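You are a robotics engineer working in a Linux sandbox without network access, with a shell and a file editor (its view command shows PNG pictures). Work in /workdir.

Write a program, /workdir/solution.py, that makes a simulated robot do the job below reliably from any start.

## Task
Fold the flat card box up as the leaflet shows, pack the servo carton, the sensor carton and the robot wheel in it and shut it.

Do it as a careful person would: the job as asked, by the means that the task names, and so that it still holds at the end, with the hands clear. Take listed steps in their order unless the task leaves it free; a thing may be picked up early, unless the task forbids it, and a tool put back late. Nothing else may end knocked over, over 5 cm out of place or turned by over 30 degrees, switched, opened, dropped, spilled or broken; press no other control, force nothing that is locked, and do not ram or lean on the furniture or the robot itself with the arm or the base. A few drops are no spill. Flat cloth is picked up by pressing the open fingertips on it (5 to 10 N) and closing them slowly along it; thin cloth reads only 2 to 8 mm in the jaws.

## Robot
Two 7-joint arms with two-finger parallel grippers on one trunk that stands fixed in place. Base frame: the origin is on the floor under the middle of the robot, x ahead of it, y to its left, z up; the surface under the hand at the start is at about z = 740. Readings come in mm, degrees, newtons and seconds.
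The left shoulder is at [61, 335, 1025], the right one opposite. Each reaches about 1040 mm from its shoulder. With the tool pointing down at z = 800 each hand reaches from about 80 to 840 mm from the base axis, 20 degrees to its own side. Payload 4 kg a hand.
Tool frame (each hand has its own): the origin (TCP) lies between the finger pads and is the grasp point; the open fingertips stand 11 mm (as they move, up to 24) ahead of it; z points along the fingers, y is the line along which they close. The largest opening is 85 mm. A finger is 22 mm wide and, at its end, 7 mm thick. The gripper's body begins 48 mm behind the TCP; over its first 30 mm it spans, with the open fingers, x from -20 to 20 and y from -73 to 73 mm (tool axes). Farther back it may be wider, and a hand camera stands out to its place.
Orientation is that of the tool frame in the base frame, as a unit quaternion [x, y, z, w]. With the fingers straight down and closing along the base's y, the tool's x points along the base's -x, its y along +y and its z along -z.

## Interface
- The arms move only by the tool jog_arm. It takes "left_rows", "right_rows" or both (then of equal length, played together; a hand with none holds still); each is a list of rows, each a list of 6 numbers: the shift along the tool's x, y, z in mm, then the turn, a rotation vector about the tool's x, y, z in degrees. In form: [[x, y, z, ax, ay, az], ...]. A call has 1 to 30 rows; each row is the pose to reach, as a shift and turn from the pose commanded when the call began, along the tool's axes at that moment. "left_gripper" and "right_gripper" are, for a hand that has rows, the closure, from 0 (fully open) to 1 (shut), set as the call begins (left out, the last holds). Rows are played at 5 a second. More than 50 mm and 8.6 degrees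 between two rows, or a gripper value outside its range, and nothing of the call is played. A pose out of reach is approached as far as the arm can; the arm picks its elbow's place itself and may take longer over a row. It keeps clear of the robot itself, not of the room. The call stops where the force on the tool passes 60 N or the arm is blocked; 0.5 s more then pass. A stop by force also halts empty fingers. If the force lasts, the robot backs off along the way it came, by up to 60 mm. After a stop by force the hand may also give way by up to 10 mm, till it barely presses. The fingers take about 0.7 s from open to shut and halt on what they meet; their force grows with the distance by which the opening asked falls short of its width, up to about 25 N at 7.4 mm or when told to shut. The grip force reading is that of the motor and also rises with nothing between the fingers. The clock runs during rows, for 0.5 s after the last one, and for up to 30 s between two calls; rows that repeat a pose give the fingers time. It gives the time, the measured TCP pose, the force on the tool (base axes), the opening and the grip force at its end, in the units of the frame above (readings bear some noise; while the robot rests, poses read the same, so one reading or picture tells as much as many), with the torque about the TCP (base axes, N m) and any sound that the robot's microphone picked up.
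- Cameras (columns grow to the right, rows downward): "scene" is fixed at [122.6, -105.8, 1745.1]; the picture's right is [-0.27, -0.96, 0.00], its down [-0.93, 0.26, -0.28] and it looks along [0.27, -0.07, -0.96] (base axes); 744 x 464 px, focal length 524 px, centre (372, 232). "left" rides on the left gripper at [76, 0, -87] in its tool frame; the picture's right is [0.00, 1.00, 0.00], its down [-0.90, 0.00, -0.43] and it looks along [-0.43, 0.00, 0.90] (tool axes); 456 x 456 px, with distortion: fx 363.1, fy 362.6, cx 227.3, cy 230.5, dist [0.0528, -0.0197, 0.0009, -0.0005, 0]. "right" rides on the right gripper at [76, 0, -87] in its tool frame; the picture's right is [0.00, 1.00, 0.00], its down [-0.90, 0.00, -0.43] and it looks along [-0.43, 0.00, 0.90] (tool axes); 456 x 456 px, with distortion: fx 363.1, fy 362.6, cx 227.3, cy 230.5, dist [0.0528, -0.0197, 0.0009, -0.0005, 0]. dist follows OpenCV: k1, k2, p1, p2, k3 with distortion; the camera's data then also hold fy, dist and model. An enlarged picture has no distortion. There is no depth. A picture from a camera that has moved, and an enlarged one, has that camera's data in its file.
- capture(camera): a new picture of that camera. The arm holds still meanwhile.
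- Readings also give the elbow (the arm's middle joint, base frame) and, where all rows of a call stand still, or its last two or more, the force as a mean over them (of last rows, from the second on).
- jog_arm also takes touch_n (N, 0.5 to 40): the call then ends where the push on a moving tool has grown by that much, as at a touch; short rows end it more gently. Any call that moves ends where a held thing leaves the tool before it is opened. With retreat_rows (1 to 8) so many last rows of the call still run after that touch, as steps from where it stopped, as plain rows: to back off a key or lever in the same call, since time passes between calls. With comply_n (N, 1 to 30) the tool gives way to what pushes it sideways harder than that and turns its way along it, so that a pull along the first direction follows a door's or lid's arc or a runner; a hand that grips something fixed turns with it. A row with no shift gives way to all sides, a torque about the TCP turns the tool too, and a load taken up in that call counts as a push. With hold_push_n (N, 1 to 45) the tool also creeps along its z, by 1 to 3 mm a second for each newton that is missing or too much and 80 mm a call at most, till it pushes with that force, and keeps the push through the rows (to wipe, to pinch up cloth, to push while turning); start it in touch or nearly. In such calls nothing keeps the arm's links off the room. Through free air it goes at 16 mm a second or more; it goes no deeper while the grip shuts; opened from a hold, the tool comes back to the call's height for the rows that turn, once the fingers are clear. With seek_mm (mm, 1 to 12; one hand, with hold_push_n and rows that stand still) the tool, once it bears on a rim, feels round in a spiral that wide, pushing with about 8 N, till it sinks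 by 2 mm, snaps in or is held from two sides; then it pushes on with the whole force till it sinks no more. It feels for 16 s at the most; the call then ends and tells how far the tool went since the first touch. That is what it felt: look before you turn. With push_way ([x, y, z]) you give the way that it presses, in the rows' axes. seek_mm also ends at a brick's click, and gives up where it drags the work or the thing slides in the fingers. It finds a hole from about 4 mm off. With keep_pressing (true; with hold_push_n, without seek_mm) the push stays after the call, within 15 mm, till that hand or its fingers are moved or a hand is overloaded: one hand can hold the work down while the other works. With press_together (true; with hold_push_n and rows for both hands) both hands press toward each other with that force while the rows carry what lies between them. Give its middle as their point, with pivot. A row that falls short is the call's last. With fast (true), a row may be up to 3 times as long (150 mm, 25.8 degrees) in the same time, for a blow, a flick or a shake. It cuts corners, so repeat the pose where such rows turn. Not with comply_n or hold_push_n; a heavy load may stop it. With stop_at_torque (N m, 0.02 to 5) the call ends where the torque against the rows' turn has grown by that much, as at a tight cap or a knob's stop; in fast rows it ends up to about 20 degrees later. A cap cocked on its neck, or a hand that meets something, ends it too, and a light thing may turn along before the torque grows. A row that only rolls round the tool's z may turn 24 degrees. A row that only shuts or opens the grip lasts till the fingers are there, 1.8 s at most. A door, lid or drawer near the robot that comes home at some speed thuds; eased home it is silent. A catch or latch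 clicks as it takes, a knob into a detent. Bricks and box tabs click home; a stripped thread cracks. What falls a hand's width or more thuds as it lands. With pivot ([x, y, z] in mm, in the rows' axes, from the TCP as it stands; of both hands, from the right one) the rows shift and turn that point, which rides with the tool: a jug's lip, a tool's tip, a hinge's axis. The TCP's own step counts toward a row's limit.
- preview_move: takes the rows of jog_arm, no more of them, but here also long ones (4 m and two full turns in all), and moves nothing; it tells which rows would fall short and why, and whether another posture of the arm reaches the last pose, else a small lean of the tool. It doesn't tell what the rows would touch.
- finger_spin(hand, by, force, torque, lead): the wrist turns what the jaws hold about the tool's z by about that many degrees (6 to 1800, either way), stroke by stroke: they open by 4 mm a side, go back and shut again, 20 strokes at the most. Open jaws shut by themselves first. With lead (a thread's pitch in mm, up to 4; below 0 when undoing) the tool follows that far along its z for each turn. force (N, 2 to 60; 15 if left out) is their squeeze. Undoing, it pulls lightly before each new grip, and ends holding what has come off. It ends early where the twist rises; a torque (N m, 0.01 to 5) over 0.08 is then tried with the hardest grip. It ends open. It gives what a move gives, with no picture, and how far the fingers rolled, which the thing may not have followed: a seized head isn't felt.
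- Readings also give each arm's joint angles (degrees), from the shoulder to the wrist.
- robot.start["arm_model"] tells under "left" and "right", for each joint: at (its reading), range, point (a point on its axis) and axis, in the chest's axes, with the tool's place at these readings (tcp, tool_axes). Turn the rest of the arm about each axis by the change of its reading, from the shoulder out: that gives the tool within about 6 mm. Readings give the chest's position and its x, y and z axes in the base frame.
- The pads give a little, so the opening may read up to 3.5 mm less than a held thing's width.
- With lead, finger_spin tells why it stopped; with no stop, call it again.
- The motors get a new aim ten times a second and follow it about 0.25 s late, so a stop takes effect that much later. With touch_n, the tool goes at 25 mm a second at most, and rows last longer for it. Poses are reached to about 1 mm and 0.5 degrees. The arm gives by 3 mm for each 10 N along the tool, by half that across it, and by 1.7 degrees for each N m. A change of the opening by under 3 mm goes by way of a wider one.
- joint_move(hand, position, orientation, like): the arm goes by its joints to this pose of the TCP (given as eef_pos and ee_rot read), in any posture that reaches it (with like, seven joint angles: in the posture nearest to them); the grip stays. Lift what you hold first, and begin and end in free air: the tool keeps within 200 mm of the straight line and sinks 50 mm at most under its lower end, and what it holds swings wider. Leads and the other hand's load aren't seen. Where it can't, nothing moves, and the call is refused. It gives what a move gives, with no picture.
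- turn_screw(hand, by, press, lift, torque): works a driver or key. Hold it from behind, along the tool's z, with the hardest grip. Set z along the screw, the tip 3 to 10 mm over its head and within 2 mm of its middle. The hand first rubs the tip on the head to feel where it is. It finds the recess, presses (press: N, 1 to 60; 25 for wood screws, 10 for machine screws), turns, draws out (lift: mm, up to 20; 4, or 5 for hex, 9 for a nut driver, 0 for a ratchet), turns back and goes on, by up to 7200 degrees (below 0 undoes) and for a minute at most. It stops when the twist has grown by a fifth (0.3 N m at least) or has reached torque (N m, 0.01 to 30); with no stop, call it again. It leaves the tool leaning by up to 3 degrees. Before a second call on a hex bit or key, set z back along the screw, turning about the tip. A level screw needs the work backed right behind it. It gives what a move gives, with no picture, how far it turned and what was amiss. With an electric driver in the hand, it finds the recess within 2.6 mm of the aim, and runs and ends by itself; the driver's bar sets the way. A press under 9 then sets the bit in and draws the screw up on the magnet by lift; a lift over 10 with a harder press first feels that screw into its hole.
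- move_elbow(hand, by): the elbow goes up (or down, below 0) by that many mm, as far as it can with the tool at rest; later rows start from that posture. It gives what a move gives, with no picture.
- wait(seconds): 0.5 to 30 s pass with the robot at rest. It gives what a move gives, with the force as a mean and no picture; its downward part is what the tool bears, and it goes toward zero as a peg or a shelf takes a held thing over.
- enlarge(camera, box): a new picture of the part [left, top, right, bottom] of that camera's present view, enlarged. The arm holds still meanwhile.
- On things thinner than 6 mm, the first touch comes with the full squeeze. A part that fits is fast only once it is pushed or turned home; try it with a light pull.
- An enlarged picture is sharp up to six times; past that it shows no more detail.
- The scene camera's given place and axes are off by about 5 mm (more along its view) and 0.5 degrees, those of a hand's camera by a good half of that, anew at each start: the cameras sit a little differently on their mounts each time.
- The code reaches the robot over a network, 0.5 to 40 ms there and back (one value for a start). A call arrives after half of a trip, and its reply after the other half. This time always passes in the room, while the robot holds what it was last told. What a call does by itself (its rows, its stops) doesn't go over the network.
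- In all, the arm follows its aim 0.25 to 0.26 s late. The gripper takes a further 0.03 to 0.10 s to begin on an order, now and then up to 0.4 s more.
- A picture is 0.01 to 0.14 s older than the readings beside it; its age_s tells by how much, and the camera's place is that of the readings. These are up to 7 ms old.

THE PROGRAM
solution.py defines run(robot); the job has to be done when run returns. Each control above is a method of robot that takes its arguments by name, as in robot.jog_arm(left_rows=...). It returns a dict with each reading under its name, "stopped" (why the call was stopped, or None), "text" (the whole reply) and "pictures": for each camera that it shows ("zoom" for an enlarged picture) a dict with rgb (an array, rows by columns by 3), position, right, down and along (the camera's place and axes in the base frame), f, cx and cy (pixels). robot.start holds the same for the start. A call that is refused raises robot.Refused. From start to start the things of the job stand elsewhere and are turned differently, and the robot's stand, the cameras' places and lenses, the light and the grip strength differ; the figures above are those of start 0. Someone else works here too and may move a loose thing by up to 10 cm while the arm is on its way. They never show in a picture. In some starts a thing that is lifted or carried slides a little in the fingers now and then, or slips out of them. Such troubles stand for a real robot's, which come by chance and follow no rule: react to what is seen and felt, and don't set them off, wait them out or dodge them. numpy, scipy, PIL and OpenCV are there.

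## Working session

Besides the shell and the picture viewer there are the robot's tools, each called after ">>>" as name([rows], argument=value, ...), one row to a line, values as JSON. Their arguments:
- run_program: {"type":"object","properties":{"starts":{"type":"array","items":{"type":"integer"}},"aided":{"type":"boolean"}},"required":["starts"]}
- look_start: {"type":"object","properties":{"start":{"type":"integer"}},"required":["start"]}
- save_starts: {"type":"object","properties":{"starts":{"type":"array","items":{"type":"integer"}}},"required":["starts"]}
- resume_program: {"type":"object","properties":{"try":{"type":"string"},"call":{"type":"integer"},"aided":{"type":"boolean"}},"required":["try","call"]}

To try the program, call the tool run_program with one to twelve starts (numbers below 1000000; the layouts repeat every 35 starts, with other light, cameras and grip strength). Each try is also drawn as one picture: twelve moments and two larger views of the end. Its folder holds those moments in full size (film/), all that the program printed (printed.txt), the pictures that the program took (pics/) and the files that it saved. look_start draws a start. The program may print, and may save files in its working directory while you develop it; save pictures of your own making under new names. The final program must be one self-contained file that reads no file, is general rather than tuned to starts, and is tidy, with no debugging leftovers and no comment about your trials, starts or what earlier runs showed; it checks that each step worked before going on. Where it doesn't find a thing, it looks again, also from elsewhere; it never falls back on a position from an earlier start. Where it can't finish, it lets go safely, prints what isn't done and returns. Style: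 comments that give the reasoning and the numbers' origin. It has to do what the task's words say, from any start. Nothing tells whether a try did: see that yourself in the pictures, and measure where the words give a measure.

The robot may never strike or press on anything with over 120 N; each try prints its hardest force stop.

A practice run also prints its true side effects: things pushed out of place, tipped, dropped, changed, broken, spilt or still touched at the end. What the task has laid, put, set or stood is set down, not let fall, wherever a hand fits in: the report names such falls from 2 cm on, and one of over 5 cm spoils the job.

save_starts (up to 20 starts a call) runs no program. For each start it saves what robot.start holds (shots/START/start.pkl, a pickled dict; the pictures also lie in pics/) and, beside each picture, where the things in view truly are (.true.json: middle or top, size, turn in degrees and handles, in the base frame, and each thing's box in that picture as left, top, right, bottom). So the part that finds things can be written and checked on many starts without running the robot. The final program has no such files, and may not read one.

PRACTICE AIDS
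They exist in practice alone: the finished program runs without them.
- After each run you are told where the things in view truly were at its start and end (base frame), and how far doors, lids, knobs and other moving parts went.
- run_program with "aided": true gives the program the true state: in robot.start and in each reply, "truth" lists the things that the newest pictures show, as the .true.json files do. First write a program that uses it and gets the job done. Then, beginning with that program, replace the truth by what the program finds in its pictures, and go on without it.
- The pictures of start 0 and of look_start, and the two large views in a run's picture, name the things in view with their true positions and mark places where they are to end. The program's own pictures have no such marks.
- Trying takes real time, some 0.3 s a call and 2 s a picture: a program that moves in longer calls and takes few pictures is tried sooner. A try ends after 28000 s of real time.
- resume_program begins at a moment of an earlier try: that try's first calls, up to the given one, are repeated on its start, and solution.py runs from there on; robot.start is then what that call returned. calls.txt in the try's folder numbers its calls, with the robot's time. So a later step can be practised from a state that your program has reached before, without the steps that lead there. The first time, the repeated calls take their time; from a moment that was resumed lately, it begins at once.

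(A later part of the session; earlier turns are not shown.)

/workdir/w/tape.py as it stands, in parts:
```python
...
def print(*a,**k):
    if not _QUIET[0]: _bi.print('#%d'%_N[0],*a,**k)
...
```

```bash
cd /workdir && cat w/ortho.py | head -40; python3 - <<'E'
import json,glob,pickle,numpy as np
for n in range(35):
    d={}
    for f in sorted(glob.glob(f'shots/{n}/pics/*.true.json')):
        j=json.load(open(f)); j=j if isinstance(j,list) else j.get('things')
        for t in j: d[t['name']]=t
    s=pickle.load(open(f'shots/{n}/start.pkl','rb'))
    g=lambda k:('%4d,%4d,%3d/%4d'%(*d[k]['centre'],d[k]['yaw'])) if k in d else '      -      '
    print(n,'|'.join(g(k) for k in('flat card box','servo carton','sensor carton','robot wheel','box leaflet')),np.round(s['left_eef_pos']).astype(int),np.round(s['right_eef_pos']).astype(int))
print([k for k in s])
print(s['text'][:900])
E
```

```text
import cv2,numpy as np,pickle
pics,truth=pickle.load(open('runs/006_start10/z.pkl','rb'))
a=np.radians(178.7); c=np.array([328,-124,743.])
ex=np.array([np.cos(a),np.sin(a),0]); ey=np.array([-np.sin(a),np.cos(a),0])
s=3.2
Y,X=np.meshgrid(np.arange(-220,350,1/s),np.arange(-165,165,1/s))
P=c+X[...,None]*ex+Y[...,None]*ey
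W=np.zeros(X.shape+(3,),np.uint8)
for p in pics:
    d=P-p['position']; z=d@p['along']; u=(d@p['right'])/z*p['f']+p['cx']; v=(d@p['down'])/z*p['f']+p['cy']
    m=(u>3)&(u<740)&(v>3)&(v<460)
    w=cv2.remap(p['rgb'],u.astype(np.float32),v.astype(np.float32),cv2.INTER_LINEAR); W[m]=w[m]
W=cv2.cvtColor(W,cv2.COLOR_RGB2BGR)
cv2.imwrite('w/ortho_raw.png',W)
for y in range(-220,350,20):
    cv2.line(W,(int((y+220)*s),0),(int((y+220)*s),12),(255,255,255),1); cv2.putText(W,str(y),(int((y+220)*s)-12,26),0,0.4,(255,255,255))
for x in range(-160,165,20):
    cv2.line(W,(0,int((x+165)*s)),(12,int((x+165)*s)),(255,255,255),1); cv2.putText(W,str(x),(14,int((x+165)*s)+4),0,0.4,(255,255,255))
cv2.imwrite('w/ortho.png',W)
0  427,-271,742/ 162| 392,  93,752/ -72| 289, -40,750/-175| 425, -12,750/  20|      -       [ 538   77 1006] [ 517 -538  980]
1  333,-264,741/-166| 401,  63,752/-123| 308,  53,750/  44| 562, -28,750/ -11| 721,-331,873/ -86 [ 456   56 1003] [ 499 -335 1003]
2  425,-216,741/-177| 411,  88,752/ 141| 248, -61,750/-115| 561, 141,750/ 131| 697,-174,873/ -86 [ 528  131 1028] [ 486 -244 1036]
3  402,-114,742/-161| 314, 248,752/  93| 501, 254,750/-107| 549, 145,750/-102| 738,-193,873/ -88 [ 470  273 1028] [ 455  -67 1078]
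4  425,-212,742/ 151| 398, 156,752/  65| 482, 205,750/-173| 510,  81,750/ 114| 746,-185,873/-100 [ 446  113 1053] [ 476 -262 1040]
5  447,-262,742/ -14| 321, 111,752/  34| 409,  95,750/  11| 548, 188,750/  25|      -       [ 454   73 1033] [ 512 -353 1034]
6  381,  18,741/-162| 314, 284,752/ -35| 647, 209,750/ -21| 511, 247,750/  11|      -       [494 386 998] [ 375  -35 1039]
7  489,-164,741/ 154| 381, 183,752/-163| 677, 137,750/  51| 493, 116,750/ -60|      -       [ 519  159 1025] [ 475 -264 1078]
8  405,-168,741/ 160| 399, 176,752/-120| 502, 178,750/ -75| 316,  85,750/ -15| 720, -66,873/ -91 [ 516  170 1036] [ 485 -244 1033]
9  516,-115,742/ 140| 552, 131,752/  -9| 690,  95,750/ 177| 421, 105,750/ -21|      -       [ 494  226 1048] [ 501 -212  995]
10  328,-124,741/ 179| 391, 182,752/  35| 552,  -3,750/ 104| 482,  86,750/ -23| 704,-106,873/ -90 [515 174 975] [ 489 -237 1064]
11  394,-170,741/-155| 484,  99,752/  70| 304,  54,750/ -63| 665,  27,750/ -16| 751,-271,873/ -93 [ 504  202 1029] [ 492 -302 1032]
12  436, -72,741/-179| 450, 217,752/  99| 334, 239,750/ -63| 493, 301,750/-176| 729,-201,873/-102 [ 444  315 1048] [459 -29 979]
13  454,-193,741/ 159| 412, 142,752/  23| 520,  80,750/ 150| 635,  12,750/ -75|      -       [506 199 994] [ 496 -222 1054]
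14  378,-155,742/-165| 352, 195,752/  21| 402, 100,750/ -82| 544, 116,750/ -45| 708,-274,873/ -92 [ 490  236 1039] [ 484 -247 1044]
15  457, -47,741/-155| 654,  74,752/ -39| 523, 106,753/ 178| 644, 184,750/-118|      -       [ 518  324 1038] [ 442 -125 1041]
16  387,-158,741/-172| 288,  90,752/ -58| 409, 116,750/ -63| 581,  -8,750/-166| 700,-286,873/ -92 [527 131 988] [ 526 -341 1005]
17  385,-188,742/ 172| 343, 168,752/ -73| 620,  65,750/-103| 588, 156,750/ -66| 713,-240,873/ -88 [ 434  153 1077] [ 507 -196 1051]
18  410,-134,741/ 160| 530, 214,752/ 101| 571, 119,750/  69| 398, 185,750/ -99| 732,-207,873/-100 [ 483  250 1040] [ 501 -212 1050]
19  523,-181,742/ 144| 430,  93,752/ 179| 725, 138,750/  15| 608,  67,750/ -82|      -       [519 161 992] [ 488 -240 1042]
20  444,-343,742/-175| 529,  71,752/ -19| 361,  85,750/ 120| 423,  -4,750/  89| 768,-292,873/ -85 [ 538   79 1014] [ 444 -314 1080]
21  338, -15,741/-170| 278, 245,752/  92| 542, -19,750/ -10| 503, 182,750/-135| 722,-146,873/ -93 [474 265 998] [ 454  -76 1078]
22  452,-126,741/ 167| 305, 106,752/  62| 278, 208,750/   4| 458, 138,750/  76| 701,-165,873/ -99 [ 476  264 1075] [ 428 -170 1069]
23  512,-260,742/  13| 363, 131,752/ 152| 725,  58,750/ 124| 538, 114,750/-119|      -       [ 442  128 1070] [ 419 -189 1074]
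24  413,-130,742/ 155| 309, 172,752/-179| 555, 106,750/-121| 447, 136,750/  61| 755,-167,873/ -93 [ 498  217 1009] [ 488 -239 1046]
25  417, -66,742/-146| 436, 178,752/ -95| 650,  25,750/-133| 522, 192,750/  19|      -       [ 465  281 1086] [ 437 -144 1059]
26  466,-268,742/ 155| 404,  68,752/ -91| 518, -12,750/  44| 622,  53,750/ -72|      -       [ 375   27 1059] [ 450 -305 1073]
27  430,-108,741/ 178| 646,  36,752/ 117| 341,  87,752/-117| 406, 222,750/  90|      -       [ 472  270 1037] [ 502 -209  998]
28  574,-144,742/ 170| 452, 110,752/ 155| 359, -47,750/ -47| 591, 160,750/  54|      -       [ 500  213 1057] [ 490 -236 1038]
29  409,-100,742/-161| 605, 240,752/  20| 465, 240,750/-114| 542, 115,750/  25| 724,-170,873/ -90 [ 414  199 1074] [ 524 -144  984]
30  449,-192,742/ 171| 314,  69,752/ 168| 422, 186,750/  73| 528,  65,750/-153| 740,-283,873/ -88 [ 531  117 1020] [ 466 -279 1009]
31  428,-207,741/ 158| 488,  43,752/ -13| 292, 207,750/-163| 487, 127,750/-173| 715,-274,873/ -90 [ 517  167 1036] [ 542 -333  974]
32  464,-193,741/ 174| 520, 184,752/  17| 364, 196,750/ -18| 468,  83,750/ -80| 746, -85,873/ -94 [ 518  164 1006] [ 500 -214 1046]
33  579,-106,741/-122| 349, -13,752/ -33| 517,  64,753/ -95| 620, 176,750/ -18|      -       [ 489  236 1027] [ 430 -164 1071]
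34  484,-118,741/ 172| 387,  64,754/  84| 622, 131,750/  95| 596,  33,753/  44|      -       [ 487  241 1002] [ 507 -196 1004]
['stopped', 'text', 'time', 'left_eef_pos', 'left_ee_rot', 'left_ft_force', 'left_ft_torque', 'left_gripper_width', 'left_gripper_force', 'left_joint angles', 'left_elbow', 'right_eef_pos', 'right_ee_rot', 'right_ft_force', 'right_ft_torque', 'right_gripper_width', 'right_gripper_force', 'right_joint angles', 'right_elbow', 'chest position', 'chest axes', 'pictures', 'arm_model']
time: 0.0
left_eef_pos: [486.8, 241.2, 1001.8]
left_ee_rot: [0.0, 1.0, 0.0, 0.0]
left_ft_force: [-0.6, 0.0, -0.8]
left_ft_torque: [0.01, 0.02, -0.04]
left_gripper_width: 85.3
left_gripper_force: 0.0
left_joint angles: [-10.9, 23.0, -32.4, 90.0, 12.8, 70.8, 156.3]
left_elbow: [217.4, 369.2, 1411.1]
right_eef_pos: [506.8, -196.4, 1003.8]
right_ee_rot: [0.0, 1.0, 0.0, 0.0]
right_ft_force: [0.3, -0.4, -0.5]
right_ft_torque: [0.02, -0.02, 0.02]
right_gripper_width: 85.2
right_gripper_force: 0.1
right_joint angles: [-13.9, 31.8, -50.3, 83.5, 24.6, 76.3, 142.0]
right_elbow: [268.1, -390.7, 1384.0]
chest position: [0.0, -0.1, 1024.7]
chest axes: [[1.0, 0.0, 0.0], [0.0, 1.0, 0.0], [0.0, 0.0, 1.0]]
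```

View /workdir/w/sheet0.png

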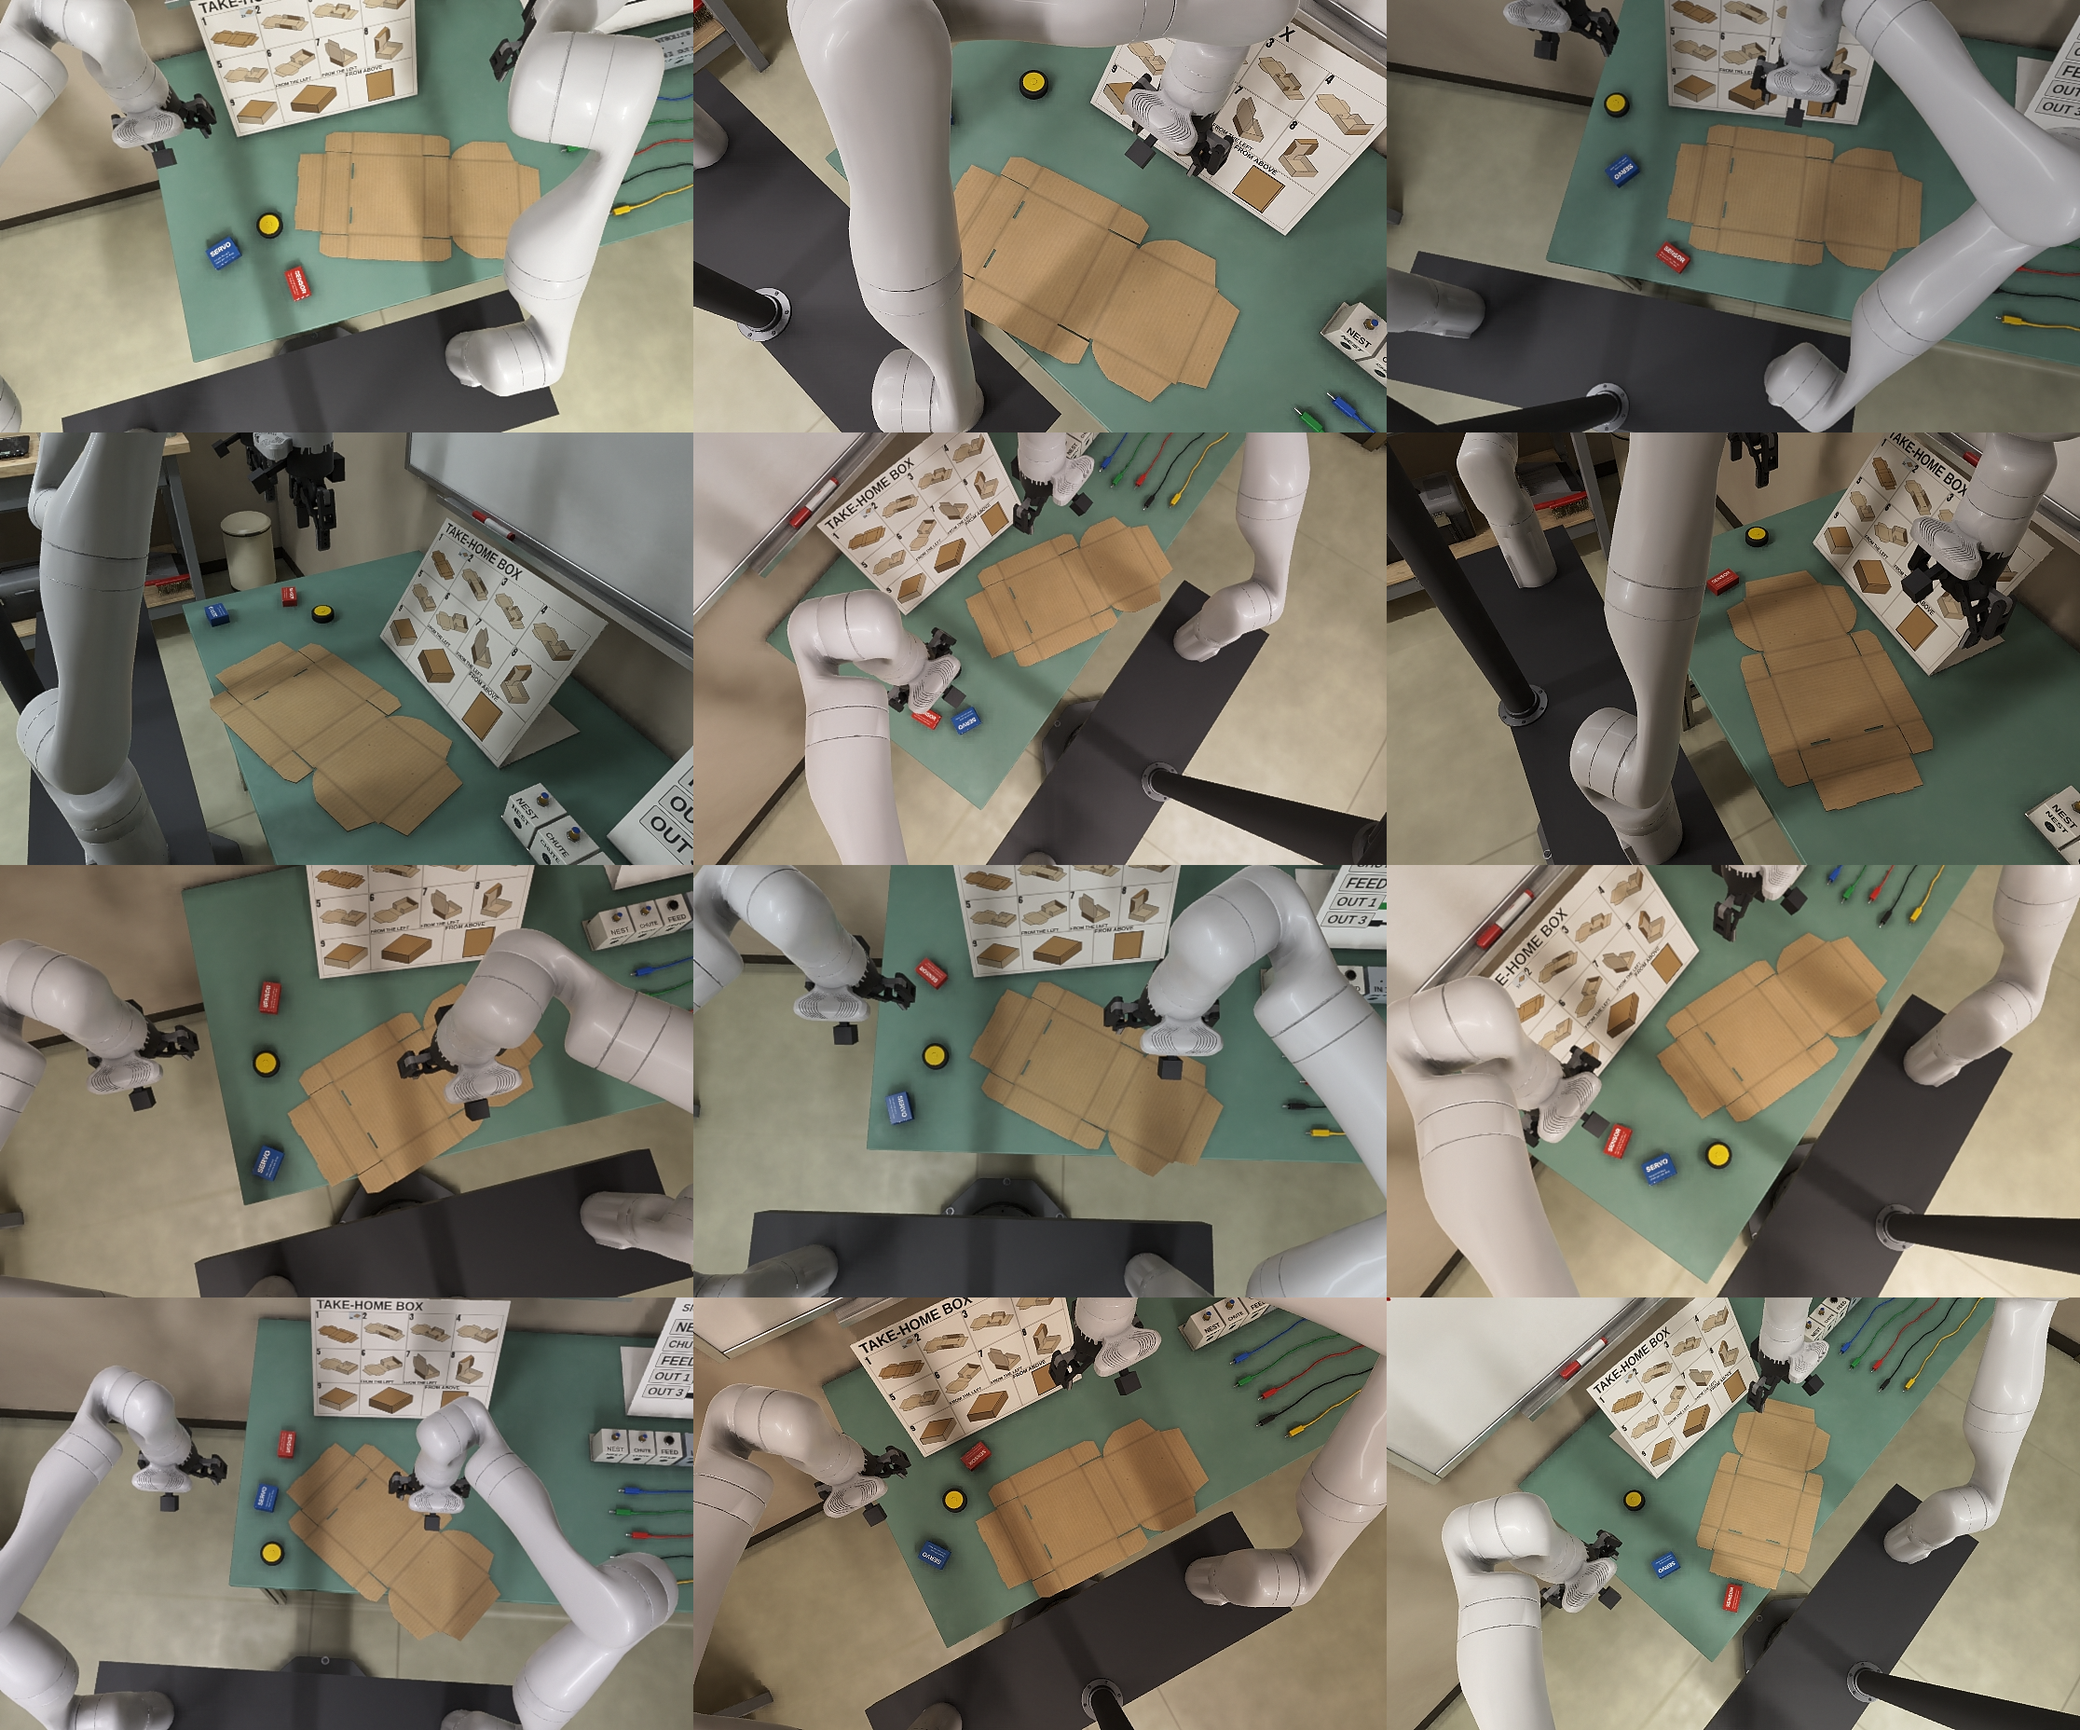

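```bash
cd /workdir && ls -la . w | head -150
```

```text
.:
total 60
drwxr-xr-x  7 agent agent  4096 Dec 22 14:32 .
drwxr-xr-x 22 root  root   4096 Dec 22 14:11 ..
drwxr-xr-x  2 agent agent  4096 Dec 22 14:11 pics
drwxr-xr-x 42 agent agent  4096 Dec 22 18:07 runs
drwxr-xr-x 37 agent agent  4096 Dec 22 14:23 shots
-rw-r--r--  1 agent agent 23305 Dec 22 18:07 solution.py
drwxr-xr-x  3 agent agent  4096 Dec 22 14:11 start0
drwxr-xr-x  2 agent agent  4096 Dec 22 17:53 w

w:
total 28500
drwxr-xr-x 2 agent agent    4096 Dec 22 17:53 .
drwxr-xr-x 7 agent agent    4096 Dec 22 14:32 ..
-rw-r--r-- 1 agent agent     997 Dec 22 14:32 e1.py
-rw-r--r-- 1 agent agent    1739 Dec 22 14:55 e2.py
-rw-r--r-- 1 agent agent    3785 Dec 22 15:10 e3.py
-rw-r--r-- 1 agent agent    3211 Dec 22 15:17 e4.py
-rw-r--r-- 1 agent agent    3941 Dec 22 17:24 e5.py
-rw-r--r-- 1 agent agent    3542 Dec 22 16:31 e6.py
-rw-r--r-- 1 agent agent    2062 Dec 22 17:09 e7.py
-rw-r--r-- 1 agent agent    3366 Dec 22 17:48 e8.py
-rw-r--r-- 1 agent agent    5355 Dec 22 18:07 e9.py
-rw-r--r-- 1 agent agent    2137 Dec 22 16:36 ex.py
-rw-r--r-- 1 agent agent 2953261 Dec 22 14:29 leaf.png
-rw-r--r-- 1 agent agent    5414 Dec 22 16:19 lib.py
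-rw-r--r-- 1 agent agent  697104 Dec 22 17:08 m.png
-rwxr-xr-x 1 agent agent     236 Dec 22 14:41 mk.sh
-rw-r--r-- 1 agent agent     585 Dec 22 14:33 mont.py
-rw-r--r-- 1 agent agent  211698 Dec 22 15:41 o00.png
-rw-r--r-- 1 agent agent  157705 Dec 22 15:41 o01.png
-rw-r--r-- 1 agent agent  198572 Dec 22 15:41 o02.png
-rw-r--r-- 1 agent agent  157197 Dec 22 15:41 o03.png
-rw-r--r-- 1 agent agent  199572 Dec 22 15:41 o04.png
-rw-r--r-- 1 agent agent  163805 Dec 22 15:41 o05.png
-rw-r--r-- 1 agent agent  166509 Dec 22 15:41 o06.png
-rw-r--r-- 1 agent agent  208636 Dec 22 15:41 o07.png
-rw-r--r-- 1 agent agent  174853 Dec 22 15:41 o08.png
-rw-r--r-- 1 agent agent  203068 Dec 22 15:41 o09.png
-rw-r--r-- 1 agent agent  208282 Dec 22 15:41 o10.png
-rw-r--r-- 1 agent agent  219834 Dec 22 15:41 o11.png
-rw-r--r-- 1 agent agent  209336 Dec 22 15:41 o12.png
-rw-r--r-- 1 agent agent  205161 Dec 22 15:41 o13.png
-rw-r--r-- 1 agent agent  209714 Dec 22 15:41 o14.png
-rw-r--r-- 1 agent agent  196733 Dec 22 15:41 o15.png
-rw-r--r-- 1 agent agent  211243 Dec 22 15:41 o16.png
-rw-r--r-- 1 agent agent  184243 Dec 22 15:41 o17.png
-rw-r--r-- 1 agent agent  180207 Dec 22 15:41 o18.png
-rw-r--r-- 1 agent agent  207447 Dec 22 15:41 o19.png
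-rw-r--r-- 1 agent agent  181680 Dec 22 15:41 o20.png
-rw-r--r-- 1 agent agent  205140 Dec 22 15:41 o21.png
-rw-r--r-- 1 agent agent  224194 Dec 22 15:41 o22.png
-rw-r--r-- 1 agent agent  228741 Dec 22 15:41 o23.png
-rw-r--r-- 1 agent agent  201851 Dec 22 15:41 o24.png
-rw-r--r-- 1 agent agent  179815 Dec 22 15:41 o25.png
-rw-r--r-- 1 agent agent  167112 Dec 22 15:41 o26.png
-rw-r--r-- 1 agent agent  165381 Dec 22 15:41 o27.png
-rw-r--r-- 1 agent agent  212140 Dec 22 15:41 o28.png
-rw-r--r-- 1 agent agent  179640 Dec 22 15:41 o29.png
-rw-r--r-- 1 agent agent  229983 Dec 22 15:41 o30.png
-rw-r--r-- 1 agent agent  174889 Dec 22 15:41 o31.png
-rw-r--r-- 1 agent agent  174813 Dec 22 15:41 o32.png
-rw-r--r-- 1 agent agent  164183 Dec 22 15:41 o33.png
-rw-r--r-- 1 agent agent  207756 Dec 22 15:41 o34.png
-rw-r--r-- 1 agent agent 1561644 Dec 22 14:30 ortho.png
-rw-r--r-- 1 agent agent    1035 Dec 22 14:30 ortho.py
-rw-r--r-- 1 agent agent 1549833 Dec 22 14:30 ortho_raw.png
-rw-r--r-- 1 agent agent 5266819 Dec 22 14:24 sheet0.png
-rw-r--r-- 1 agent agent 5317052 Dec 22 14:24 sheet1.png
-rw-r--r-- 1 agent agent 4907219 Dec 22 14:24 sheet2.png
-rw-r--r-- 1 agent agent    1002 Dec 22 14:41 tape.py
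```

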